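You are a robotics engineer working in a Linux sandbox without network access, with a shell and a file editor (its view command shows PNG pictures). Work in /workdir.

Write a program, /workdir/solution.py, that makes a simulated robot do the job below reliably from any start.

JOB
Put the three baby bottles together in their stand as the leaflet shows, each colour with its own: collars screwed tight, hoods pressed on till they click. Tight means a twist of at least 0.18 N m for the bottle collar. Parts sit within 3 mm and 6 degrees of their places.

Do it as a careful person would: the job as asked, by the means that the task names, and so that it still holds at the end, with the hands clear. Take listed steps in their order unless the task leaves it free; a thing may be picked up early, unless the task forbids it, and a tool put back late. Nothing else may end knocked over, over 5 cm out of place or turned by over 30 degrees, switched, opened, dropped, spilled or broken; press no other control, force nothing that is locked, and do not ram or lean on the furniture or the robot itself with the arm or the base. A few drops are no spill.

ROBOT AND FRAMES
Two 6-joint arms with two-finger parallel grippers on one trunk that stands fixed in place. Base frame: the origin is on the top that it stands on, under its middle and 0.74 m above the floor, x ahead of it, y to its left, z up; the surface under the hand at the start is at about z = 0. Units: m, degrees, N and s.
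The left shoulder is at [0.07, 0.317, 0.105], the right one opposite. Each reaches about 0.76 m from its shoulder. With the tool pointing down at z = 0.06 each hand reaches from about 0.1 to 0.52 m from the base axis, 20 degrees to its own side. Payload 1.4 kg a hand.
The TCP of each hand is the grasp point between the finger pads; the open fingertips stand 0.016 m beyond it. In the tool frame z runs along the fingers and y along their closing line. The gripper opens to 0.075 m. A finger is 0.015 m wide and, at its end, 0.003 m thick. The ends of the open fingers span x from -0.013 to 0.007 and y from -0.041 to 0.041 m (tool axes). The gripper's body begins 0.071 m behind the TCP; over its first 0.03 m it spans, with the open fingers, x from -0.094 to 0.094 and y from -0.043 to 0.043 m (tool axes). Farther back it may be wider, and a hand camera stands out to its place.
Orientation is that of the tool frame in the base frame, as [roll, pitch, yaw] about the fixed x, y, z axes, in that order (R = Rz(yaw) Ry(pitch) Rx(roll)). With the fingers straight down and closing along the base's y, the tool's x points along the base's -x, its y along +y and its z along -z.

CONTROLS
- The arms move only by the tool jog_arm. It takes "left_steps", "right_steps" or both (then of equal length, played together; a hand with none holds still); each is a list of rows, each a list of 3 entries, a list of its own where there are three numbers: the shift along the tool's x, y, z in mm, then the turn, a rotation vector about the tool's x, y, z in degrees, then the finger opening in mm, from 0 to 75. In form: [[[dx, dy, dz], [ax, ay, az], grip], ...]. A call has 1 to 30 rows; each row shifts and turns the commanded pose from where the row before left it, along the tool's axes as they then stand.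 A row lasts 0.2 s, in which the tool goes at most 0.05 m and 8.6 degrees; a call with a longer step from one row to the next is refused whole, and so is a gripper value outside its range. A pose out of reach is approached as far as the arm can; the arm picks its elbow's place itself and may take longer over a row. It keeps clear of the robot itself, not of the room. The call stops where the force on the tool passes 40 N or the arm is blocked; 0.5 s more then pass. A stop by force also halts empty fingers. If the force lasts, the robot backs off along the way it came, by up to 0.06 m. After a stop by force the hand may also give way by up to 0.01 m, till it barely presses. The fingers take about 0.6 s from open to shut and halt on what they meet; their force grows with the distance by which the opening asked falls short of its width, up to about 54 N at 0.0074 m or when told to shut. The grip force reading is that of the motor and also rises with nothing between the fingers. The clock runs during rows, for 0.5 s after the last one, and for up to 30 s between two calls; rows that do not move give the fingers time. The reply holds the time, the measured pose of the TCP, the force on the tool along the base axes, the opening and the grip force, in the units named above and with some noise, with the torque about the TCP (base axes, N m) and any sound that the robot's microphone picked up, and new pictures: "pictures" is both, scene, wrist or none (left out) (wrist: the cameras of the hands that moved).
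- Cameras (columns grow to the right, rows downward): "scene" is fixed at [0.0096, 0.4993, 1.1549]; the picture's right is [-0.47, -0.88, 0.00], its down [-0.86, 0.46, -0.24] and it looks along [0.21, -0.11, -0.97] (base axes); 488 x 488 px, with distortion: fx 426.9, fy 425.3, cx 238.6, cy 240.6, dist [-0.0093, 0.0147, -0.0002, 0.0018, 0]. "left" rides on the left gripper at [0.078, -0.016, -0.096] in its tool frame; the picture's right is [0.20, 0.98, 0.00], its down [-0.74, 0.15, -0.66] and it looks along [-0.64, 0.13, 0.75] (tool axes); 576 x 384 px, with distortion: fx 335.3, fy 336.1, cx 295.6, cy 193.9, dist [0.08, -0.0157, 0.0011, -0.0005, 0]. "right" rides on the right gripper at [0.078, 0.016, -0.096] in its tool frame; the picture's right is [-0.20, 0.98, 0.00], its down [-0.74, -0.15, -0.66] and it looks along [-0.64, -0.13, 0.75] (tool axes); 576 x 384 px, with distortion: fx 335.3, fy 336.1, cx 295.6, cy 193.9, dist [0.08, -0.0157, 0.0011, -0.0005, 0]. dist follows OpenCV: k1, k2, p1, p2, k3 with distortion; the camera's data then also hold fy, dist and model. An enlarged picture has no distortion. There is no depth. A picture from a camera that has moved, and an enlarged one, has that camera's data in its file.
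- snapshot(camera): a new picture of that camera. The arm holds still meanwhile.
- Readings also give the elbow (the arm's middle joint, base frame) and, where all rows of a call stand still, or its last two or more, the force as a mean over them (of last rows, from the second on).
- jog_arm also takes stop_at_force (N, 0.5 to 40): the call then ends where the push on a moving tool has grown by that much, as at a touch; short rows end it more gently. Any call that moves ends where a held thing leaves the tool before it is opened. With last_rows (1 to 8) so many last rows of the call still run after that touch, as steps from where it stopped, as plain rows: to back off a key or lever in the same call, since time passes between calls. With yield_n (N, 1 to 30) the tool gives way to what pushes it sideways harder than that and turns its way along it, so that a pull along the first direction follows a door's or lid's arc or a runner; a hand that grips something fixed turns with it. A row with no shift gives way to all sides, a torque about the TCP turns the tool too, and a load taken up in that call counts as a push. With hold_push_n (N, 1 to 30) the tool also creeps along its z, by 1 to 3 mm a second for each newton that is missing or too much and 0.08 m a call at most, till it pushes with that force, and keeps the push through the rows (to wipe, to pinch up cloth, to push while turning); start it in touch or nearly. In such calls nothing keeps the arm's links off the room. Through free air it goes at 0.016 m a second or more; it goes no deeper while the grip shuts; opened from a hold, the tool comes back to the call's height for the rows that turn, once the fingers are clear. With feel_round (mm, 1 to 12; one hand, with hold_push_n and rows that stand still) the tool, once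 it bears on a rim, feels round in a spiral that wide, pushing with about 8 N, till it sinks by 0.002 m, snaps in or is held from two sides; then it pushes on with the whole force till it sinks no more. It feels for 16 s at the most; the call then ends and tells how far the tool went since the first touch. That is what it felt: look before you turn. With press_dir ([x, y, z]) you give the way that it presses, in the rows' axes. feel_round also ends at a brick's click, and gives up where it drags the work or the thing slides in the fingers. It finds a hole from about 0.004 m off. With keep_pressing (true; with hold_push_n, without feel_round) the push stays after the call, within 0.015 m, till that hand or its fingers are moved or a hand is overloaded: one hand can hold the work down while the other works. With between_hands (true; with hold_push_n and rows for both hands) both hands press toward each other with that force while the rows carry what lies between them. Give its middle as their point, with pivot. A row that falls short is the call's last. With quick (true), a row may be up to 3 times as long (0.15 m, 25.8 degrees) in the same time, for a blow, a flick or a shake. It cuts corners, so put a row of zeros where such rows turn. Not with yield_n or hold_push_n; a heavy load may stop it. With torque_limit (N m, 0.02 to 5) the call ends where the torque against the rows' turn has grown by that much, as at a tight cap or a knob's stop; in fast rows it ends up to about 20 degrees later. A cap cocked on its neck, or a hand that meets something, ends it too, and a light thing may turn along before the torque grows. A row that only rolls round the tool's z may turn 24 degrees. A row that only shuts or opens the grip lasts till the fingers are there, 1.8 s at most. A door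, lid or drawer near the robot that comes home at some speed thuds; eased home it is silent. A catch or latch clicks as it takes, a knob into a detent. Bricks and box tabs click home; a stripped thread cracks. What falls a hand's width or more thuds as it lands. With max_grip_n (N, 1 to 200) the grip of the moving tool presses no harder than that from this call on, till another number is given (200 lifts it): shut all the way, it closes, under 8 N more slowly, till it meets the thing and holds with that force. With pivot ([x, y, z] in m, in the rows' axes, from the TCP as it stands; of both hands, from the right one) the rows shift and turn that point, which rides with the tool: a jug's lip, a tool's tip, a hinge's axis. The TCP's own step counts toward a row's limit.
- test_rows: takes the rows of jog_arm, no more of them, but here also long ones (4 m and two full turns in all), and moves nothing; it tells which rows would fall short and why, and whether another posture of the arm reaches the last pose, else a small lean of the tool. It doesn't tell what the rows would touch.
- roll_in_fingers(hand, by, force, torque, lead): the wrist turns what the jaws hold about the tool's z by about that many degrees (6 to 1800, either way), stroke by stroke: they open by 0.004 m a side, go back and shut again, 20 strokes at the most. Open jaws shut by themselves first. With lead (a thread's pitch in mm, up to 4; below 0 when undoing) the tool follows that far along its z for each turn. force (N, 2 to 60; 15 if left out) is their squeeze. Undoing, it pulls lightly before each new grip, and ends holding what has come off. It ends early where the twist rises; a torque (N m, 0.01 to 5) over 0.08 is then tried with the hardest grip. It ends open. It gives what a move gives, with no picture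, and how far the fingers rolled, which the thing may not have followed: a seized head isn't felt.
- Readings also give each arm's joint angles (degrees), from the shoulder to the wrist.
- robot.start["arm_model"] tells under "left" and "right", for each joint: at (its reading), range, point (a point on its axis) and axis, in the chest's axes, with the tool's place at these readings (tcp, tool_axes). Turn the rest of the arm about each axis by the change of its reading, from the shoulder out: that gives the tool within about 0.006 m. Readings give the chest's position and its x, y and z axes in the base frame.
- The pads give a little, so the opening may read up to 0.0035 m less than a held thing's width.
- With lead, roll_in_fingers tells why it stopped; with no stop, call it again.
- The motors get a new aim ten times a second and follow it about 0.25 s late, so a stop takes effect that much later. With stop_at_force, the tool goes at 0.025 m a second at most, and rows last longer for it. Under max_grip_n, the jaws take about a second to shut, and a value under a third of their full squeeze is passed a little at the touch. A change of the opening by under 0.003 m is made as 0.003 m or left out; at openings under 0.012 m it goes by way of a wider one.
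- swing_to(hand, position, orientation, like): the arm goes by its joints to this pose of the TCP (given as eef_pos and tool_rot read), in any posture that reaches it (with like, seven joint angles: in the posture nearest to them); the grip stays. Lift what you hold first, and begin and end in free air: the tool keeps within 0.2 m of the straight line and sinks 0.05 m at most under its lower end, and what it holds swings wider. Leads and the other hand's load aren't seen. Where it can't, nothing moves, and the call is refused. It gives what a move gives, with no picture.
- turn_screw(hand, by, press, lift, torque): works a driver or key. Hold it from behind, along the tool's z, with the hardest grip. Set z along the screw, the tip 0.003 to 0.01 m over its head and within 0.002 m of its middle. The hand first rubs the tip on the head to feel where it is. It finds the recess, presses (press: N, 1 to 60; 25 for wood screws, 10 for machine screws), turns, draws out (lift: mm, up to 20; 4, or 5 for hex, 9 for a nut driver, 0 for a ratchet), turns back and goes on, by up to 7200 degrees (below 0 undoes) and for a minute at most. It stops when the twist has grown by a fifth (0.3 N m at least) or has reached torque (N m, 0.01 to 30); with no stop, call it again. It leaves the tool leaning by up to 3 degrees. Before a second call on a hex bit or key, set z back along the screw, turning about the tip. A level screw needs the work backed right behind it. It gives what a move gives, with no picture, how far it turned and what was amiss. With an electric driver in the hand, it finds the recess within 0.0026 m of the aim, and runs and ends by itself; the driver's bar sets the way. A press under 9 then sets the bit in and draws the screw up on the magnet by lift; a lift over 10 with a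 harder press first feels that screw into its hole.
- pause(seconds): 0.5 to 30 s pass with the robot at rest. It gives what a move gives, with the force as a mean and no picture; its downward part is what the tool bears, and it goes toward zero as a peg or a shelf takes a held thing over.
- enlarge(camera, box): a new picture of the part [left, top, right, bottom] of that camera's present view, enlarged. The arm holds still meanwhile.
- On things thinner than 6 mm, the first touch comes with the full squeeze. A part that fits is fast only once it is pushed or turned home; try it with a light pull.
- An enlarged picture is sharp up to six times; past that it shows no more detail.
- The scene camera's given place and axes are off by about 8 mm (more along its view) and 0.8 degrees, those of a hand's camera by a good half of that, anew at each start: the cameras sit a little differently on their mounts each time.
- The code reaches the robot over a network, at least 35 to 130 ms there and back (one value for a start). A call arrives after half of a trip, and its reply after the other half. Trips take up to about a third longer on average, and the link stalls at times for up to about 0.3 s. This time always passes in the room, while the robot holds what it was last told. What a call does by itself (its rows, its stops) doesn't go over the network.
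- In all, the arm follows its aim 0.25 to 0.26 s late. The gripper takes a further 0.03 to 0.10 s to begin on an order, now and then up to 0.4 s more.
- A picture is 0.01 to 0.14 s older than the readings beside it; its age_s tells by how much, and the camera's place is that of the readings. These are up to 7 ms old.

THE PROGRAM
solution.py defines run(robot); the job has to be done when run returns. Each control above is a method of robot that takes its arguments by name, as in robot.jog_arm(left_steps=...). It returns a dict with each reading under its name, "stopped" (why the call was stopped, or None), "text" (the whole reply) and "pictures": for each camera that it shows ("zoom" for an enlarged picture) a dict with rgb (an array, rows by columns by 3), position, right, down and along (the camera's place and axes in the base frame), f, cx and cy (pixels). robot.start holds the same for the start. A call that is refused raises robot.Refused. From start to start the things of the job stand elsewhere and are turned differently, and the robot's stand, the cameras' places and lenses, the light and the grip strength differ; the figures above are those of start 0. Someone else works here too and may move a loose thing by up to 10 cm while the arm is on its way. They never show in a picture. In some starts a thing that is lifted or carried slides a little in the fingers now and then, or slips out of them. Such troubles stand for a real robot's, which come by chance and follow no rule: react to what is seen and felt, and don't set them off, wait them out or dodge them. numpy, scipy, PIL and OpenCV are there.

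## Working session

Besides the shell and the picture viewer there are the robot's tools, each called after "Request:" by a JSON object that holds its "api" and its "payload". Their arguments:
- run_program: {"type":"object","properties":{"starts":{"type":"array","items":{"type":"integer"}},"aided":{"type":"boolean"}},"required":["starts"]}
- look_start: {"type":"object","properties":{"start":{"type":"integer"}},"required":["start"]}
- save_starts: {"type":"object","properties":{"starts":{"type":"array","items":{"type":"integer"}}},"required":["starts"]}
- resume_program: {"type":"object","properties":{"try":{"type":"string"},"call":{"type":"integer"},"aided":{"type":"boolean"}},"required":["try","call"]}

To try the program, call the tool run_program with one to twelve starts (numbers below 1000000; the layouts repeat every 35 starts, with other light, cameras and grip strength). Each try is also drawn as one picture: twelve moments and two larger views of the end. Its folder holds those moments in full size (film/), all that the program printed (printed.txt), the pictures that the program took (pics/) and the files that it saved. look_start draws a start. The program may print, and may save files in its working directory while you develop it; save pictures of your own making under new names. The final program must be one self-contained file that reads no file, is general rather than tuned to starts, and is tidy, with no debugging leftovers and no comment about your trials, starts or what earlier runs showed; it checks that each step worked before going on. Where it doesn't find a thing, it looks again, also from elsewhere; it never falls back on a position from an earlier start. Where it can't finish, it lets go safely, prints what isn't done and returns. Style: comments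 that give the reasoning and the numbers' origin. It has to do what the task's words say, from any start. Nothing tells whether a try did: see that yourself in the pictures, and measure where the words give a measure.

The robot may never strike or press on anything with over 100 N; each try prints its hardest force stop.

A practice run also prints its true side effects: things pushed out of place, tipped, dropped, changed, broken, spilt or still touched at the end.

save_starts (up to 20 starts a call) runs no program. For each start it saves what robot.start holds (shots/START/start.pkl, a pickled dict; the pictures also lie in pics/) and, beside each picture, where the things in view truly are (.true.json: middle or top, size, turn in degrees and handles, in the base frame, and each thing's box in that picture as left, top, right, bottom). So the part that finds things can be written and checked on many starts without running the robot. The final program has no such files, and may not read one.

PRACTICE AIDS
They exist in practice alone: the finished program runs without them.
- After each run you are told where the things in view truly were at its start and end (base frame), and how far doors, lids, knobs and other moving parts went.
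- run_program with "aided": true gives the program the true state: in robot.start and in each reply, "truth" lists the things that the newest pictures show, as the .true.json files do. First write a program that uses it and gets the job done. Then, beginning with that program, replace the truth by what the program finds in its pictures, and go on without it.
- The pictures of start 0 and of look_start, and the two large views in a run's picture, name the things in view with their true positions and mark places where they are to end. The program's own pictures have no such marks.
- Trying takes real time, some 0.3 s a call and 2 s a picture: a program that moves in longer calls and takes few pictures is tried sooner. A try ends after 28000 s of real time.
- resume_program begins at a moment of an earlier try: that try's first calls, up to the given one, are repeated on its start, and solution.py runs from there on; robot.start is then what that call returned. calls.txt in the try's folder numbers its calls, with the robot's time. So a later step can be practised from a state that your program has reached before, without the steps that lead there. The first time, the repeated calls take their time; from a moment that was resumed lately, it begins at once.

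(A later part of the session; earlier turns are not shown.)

View /workdir/v/a0.png

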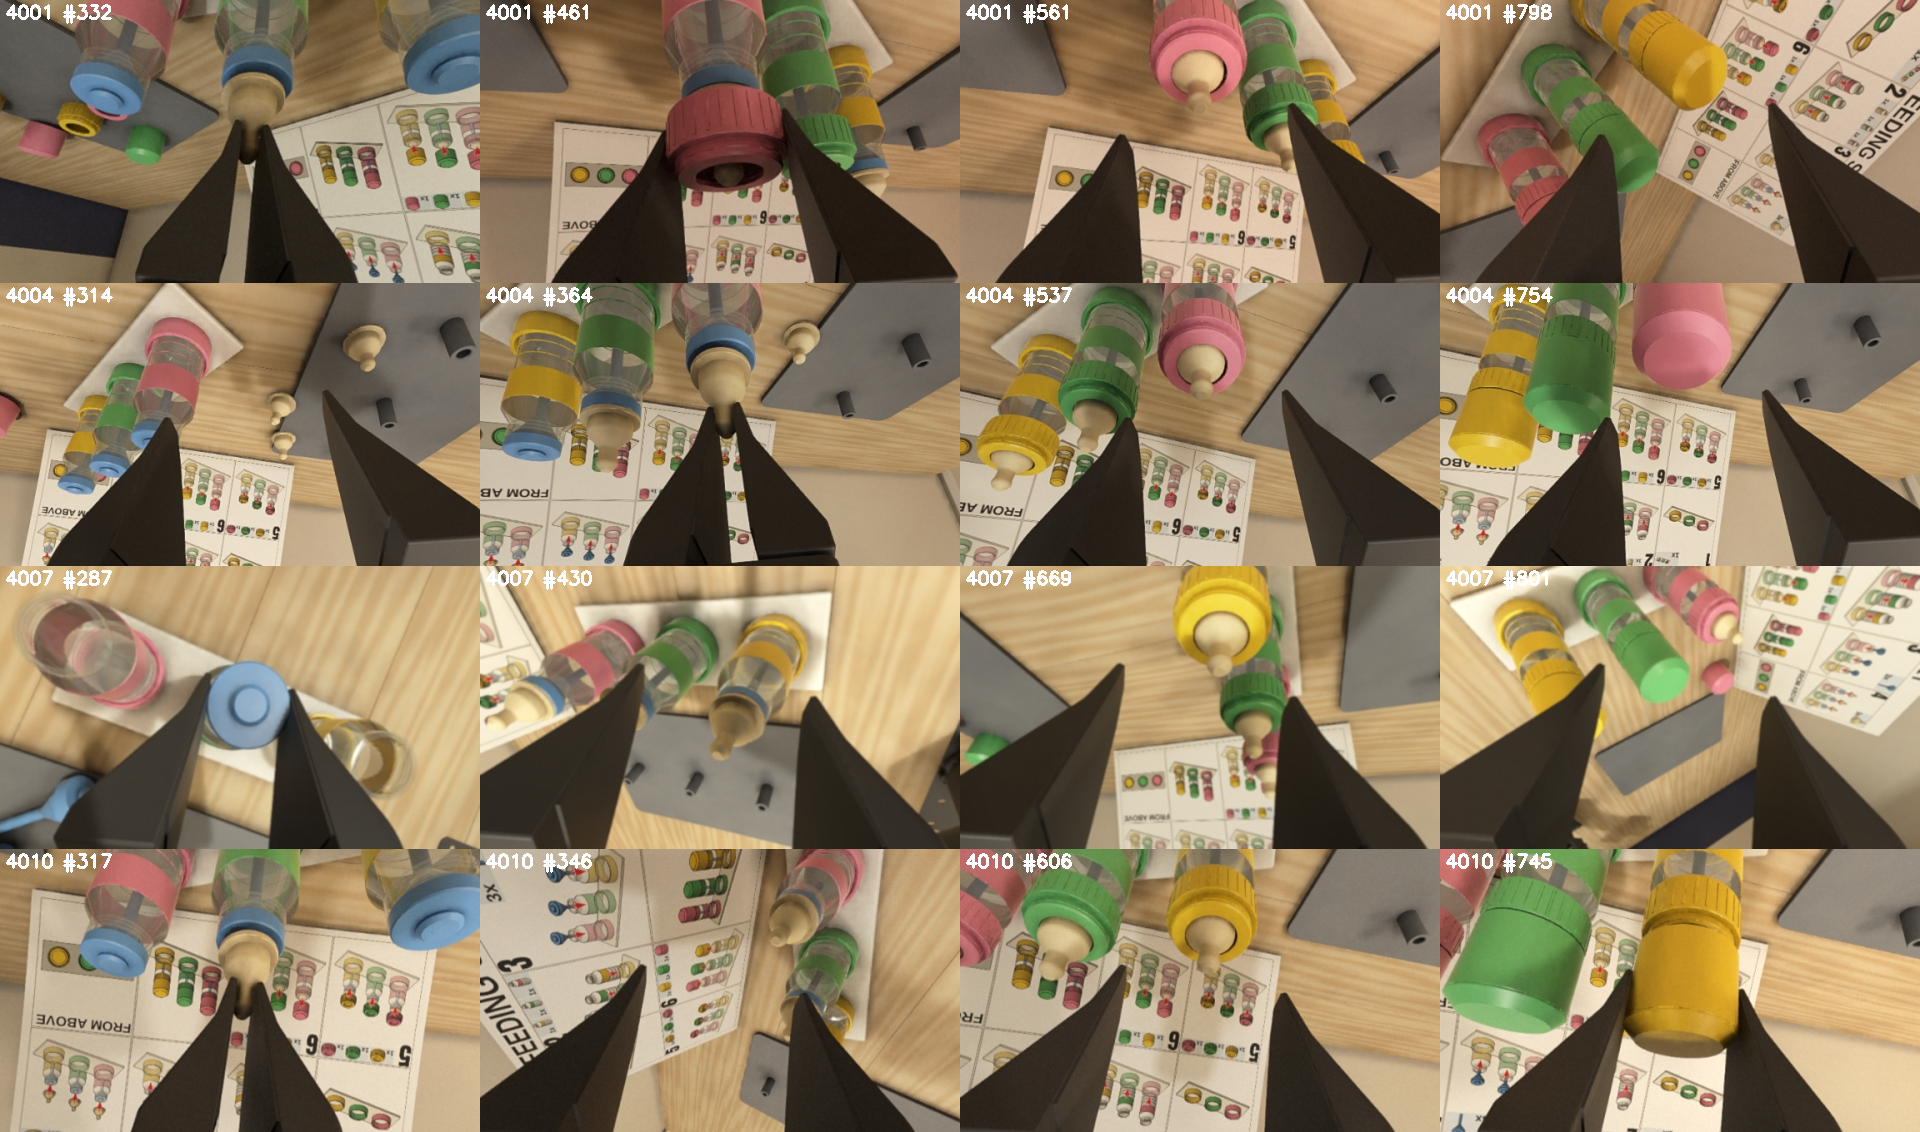

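View /workdir/v/a1.png

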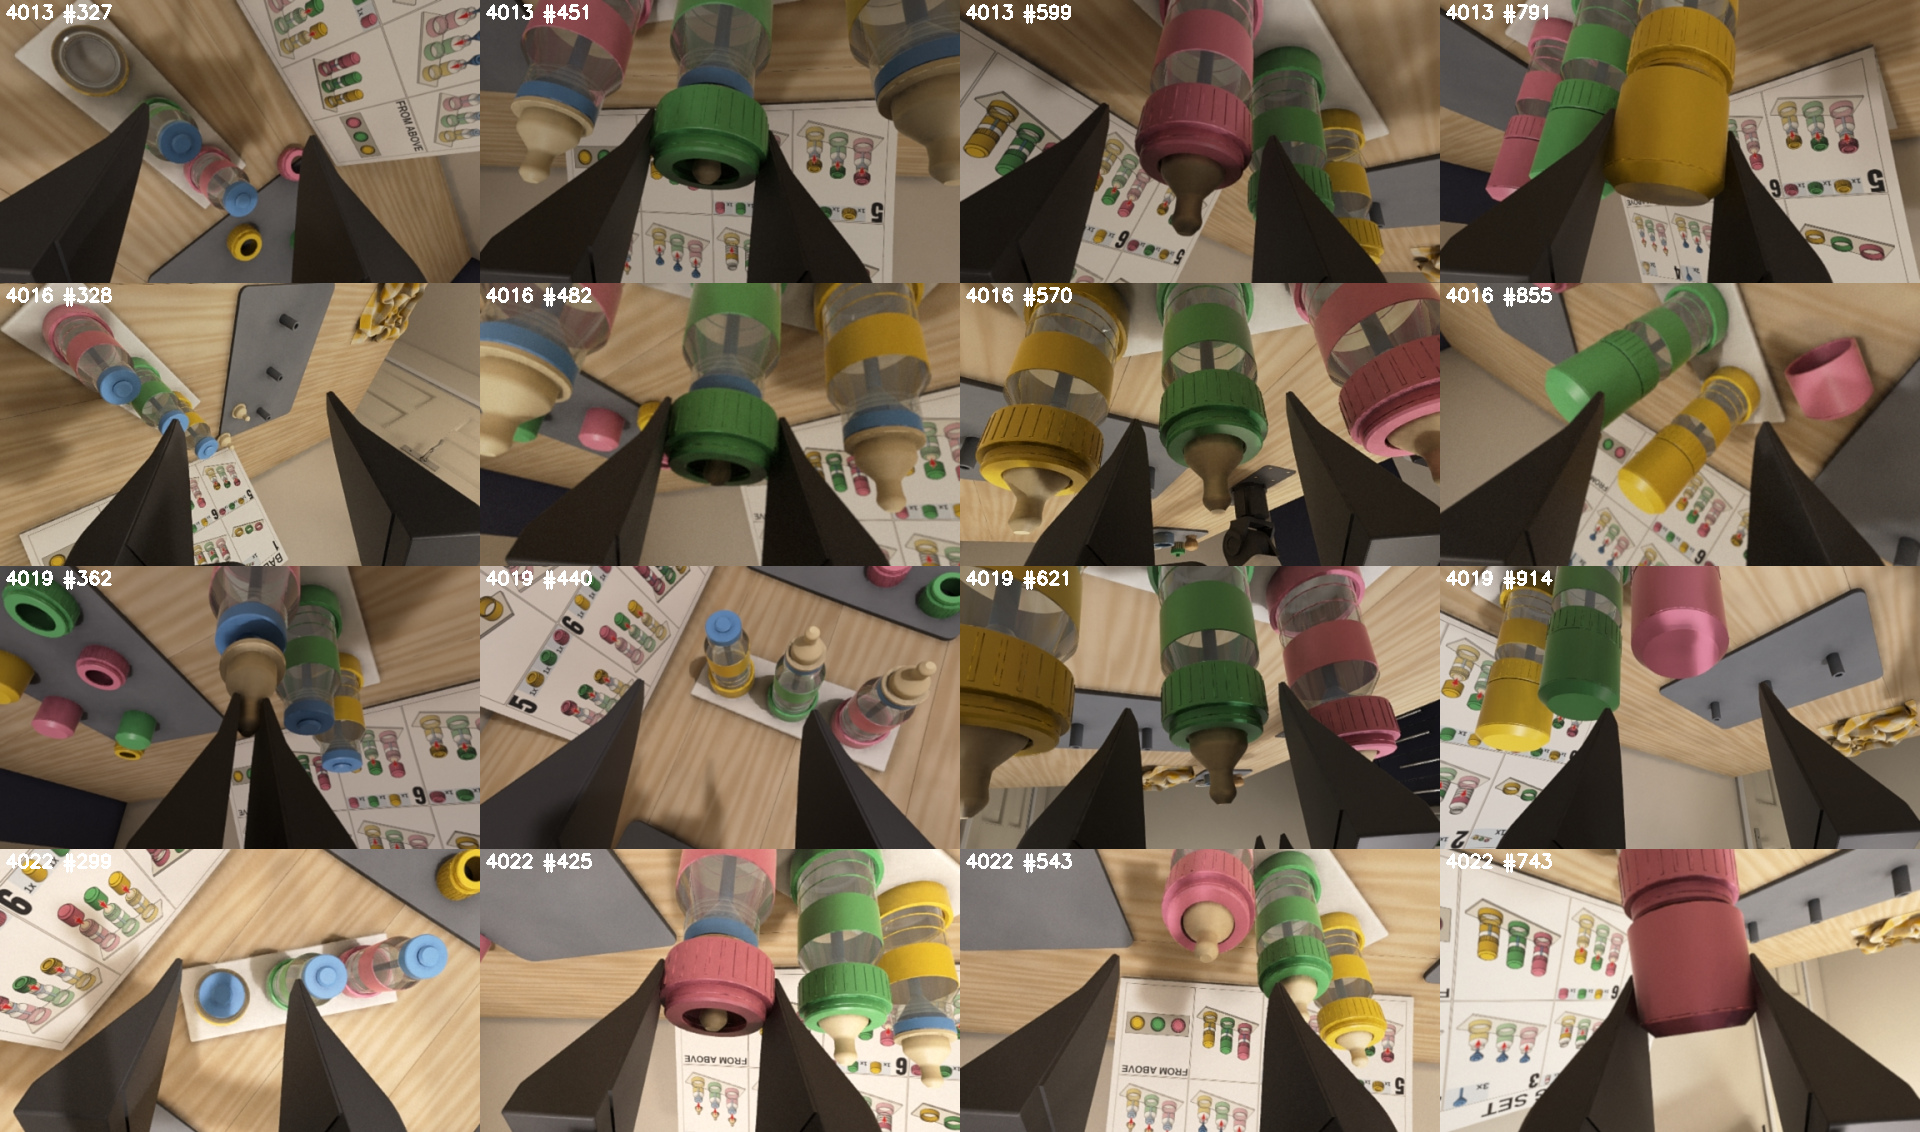

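View /workdir/v/a2.png

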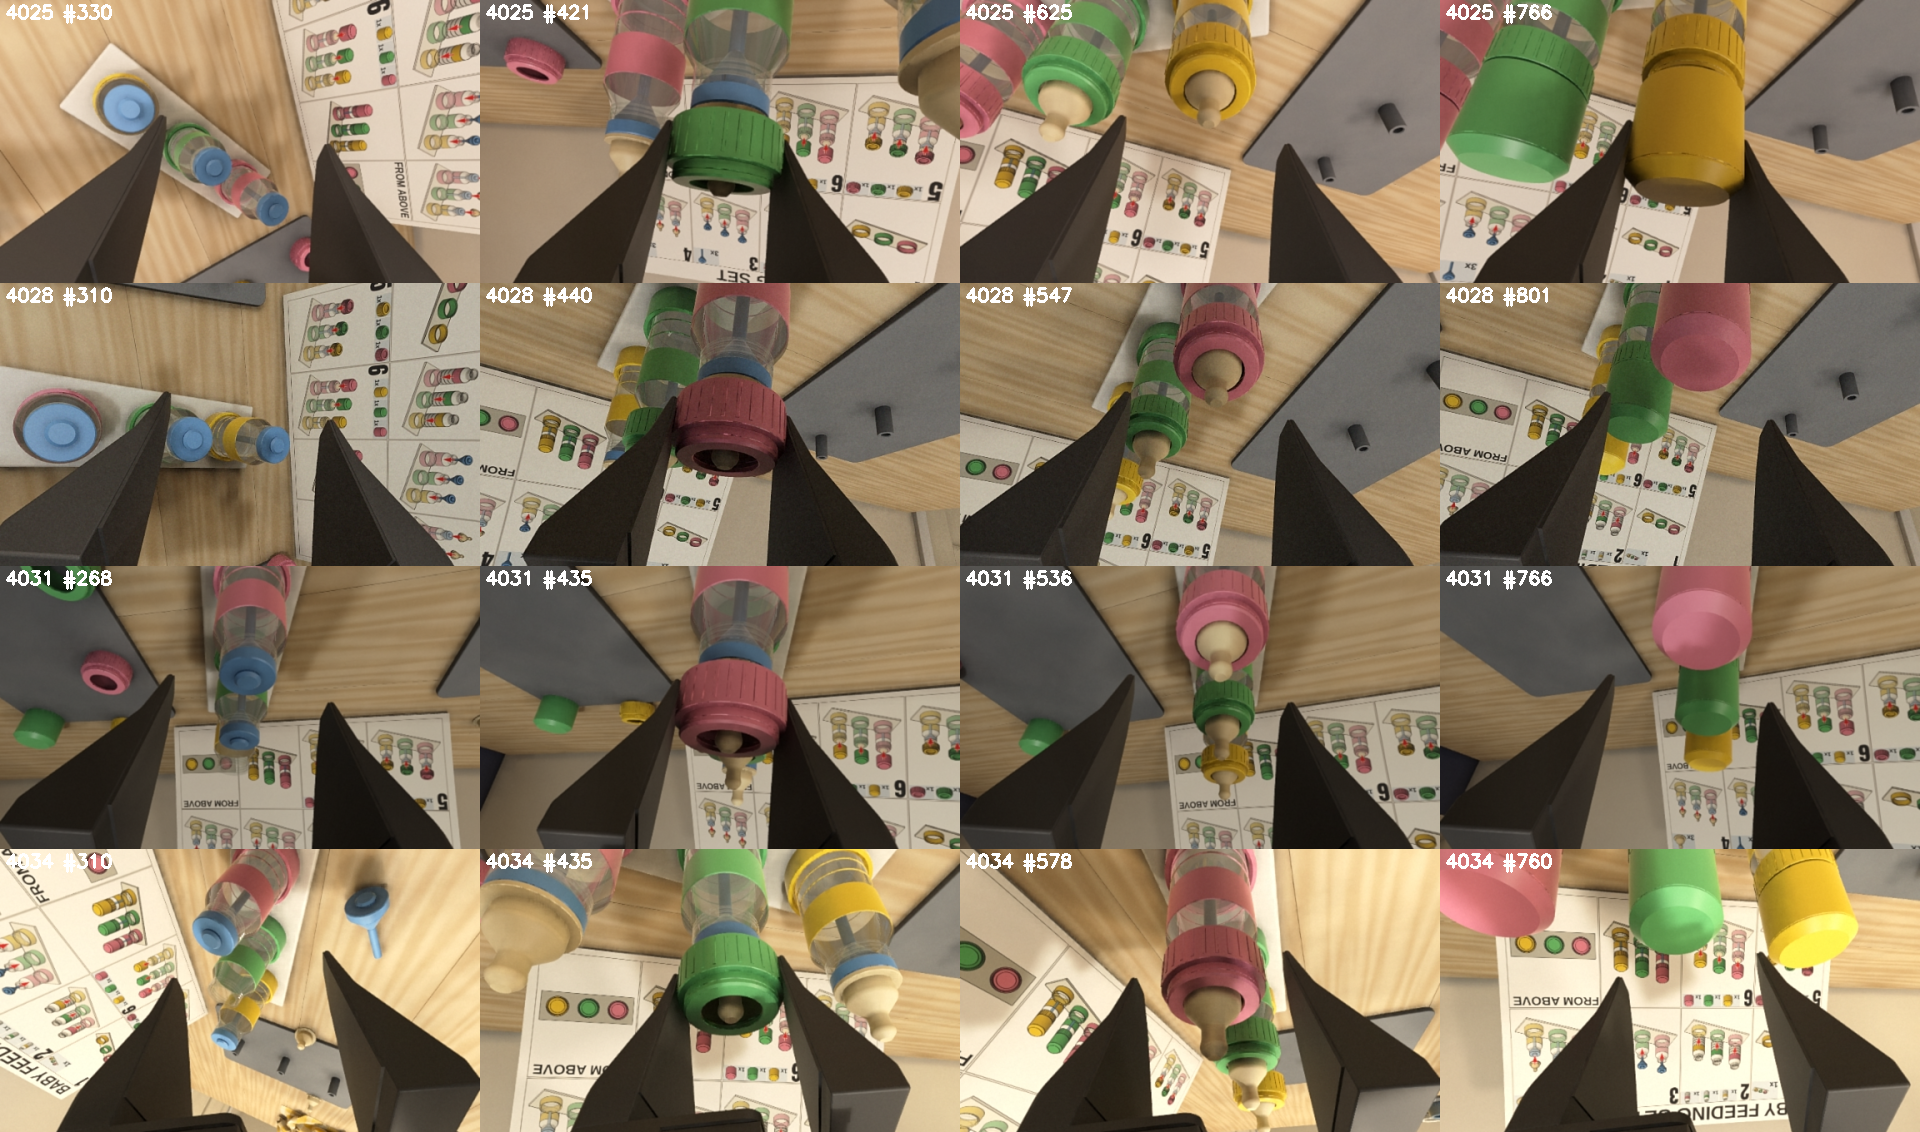

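View /workdir/v/ends.png

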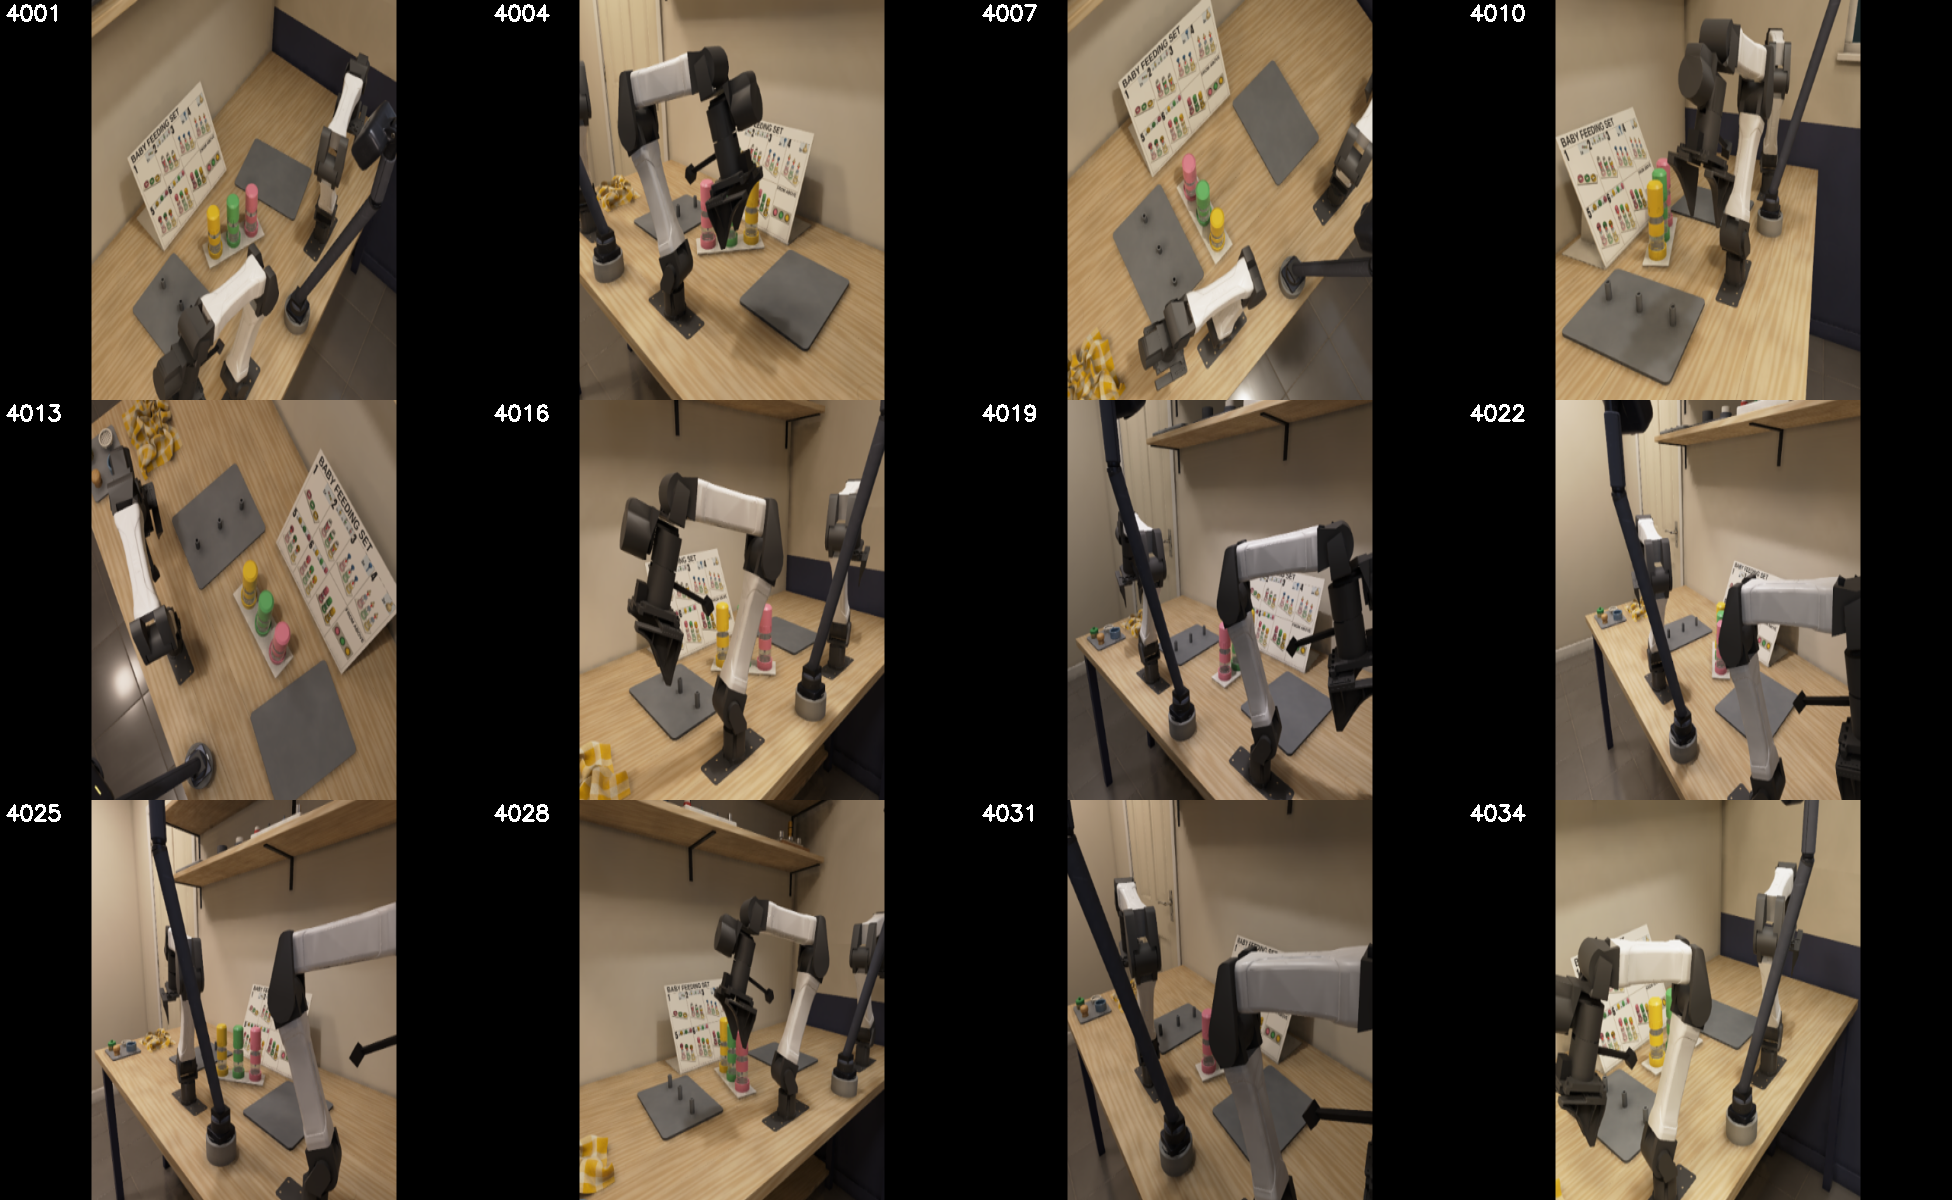

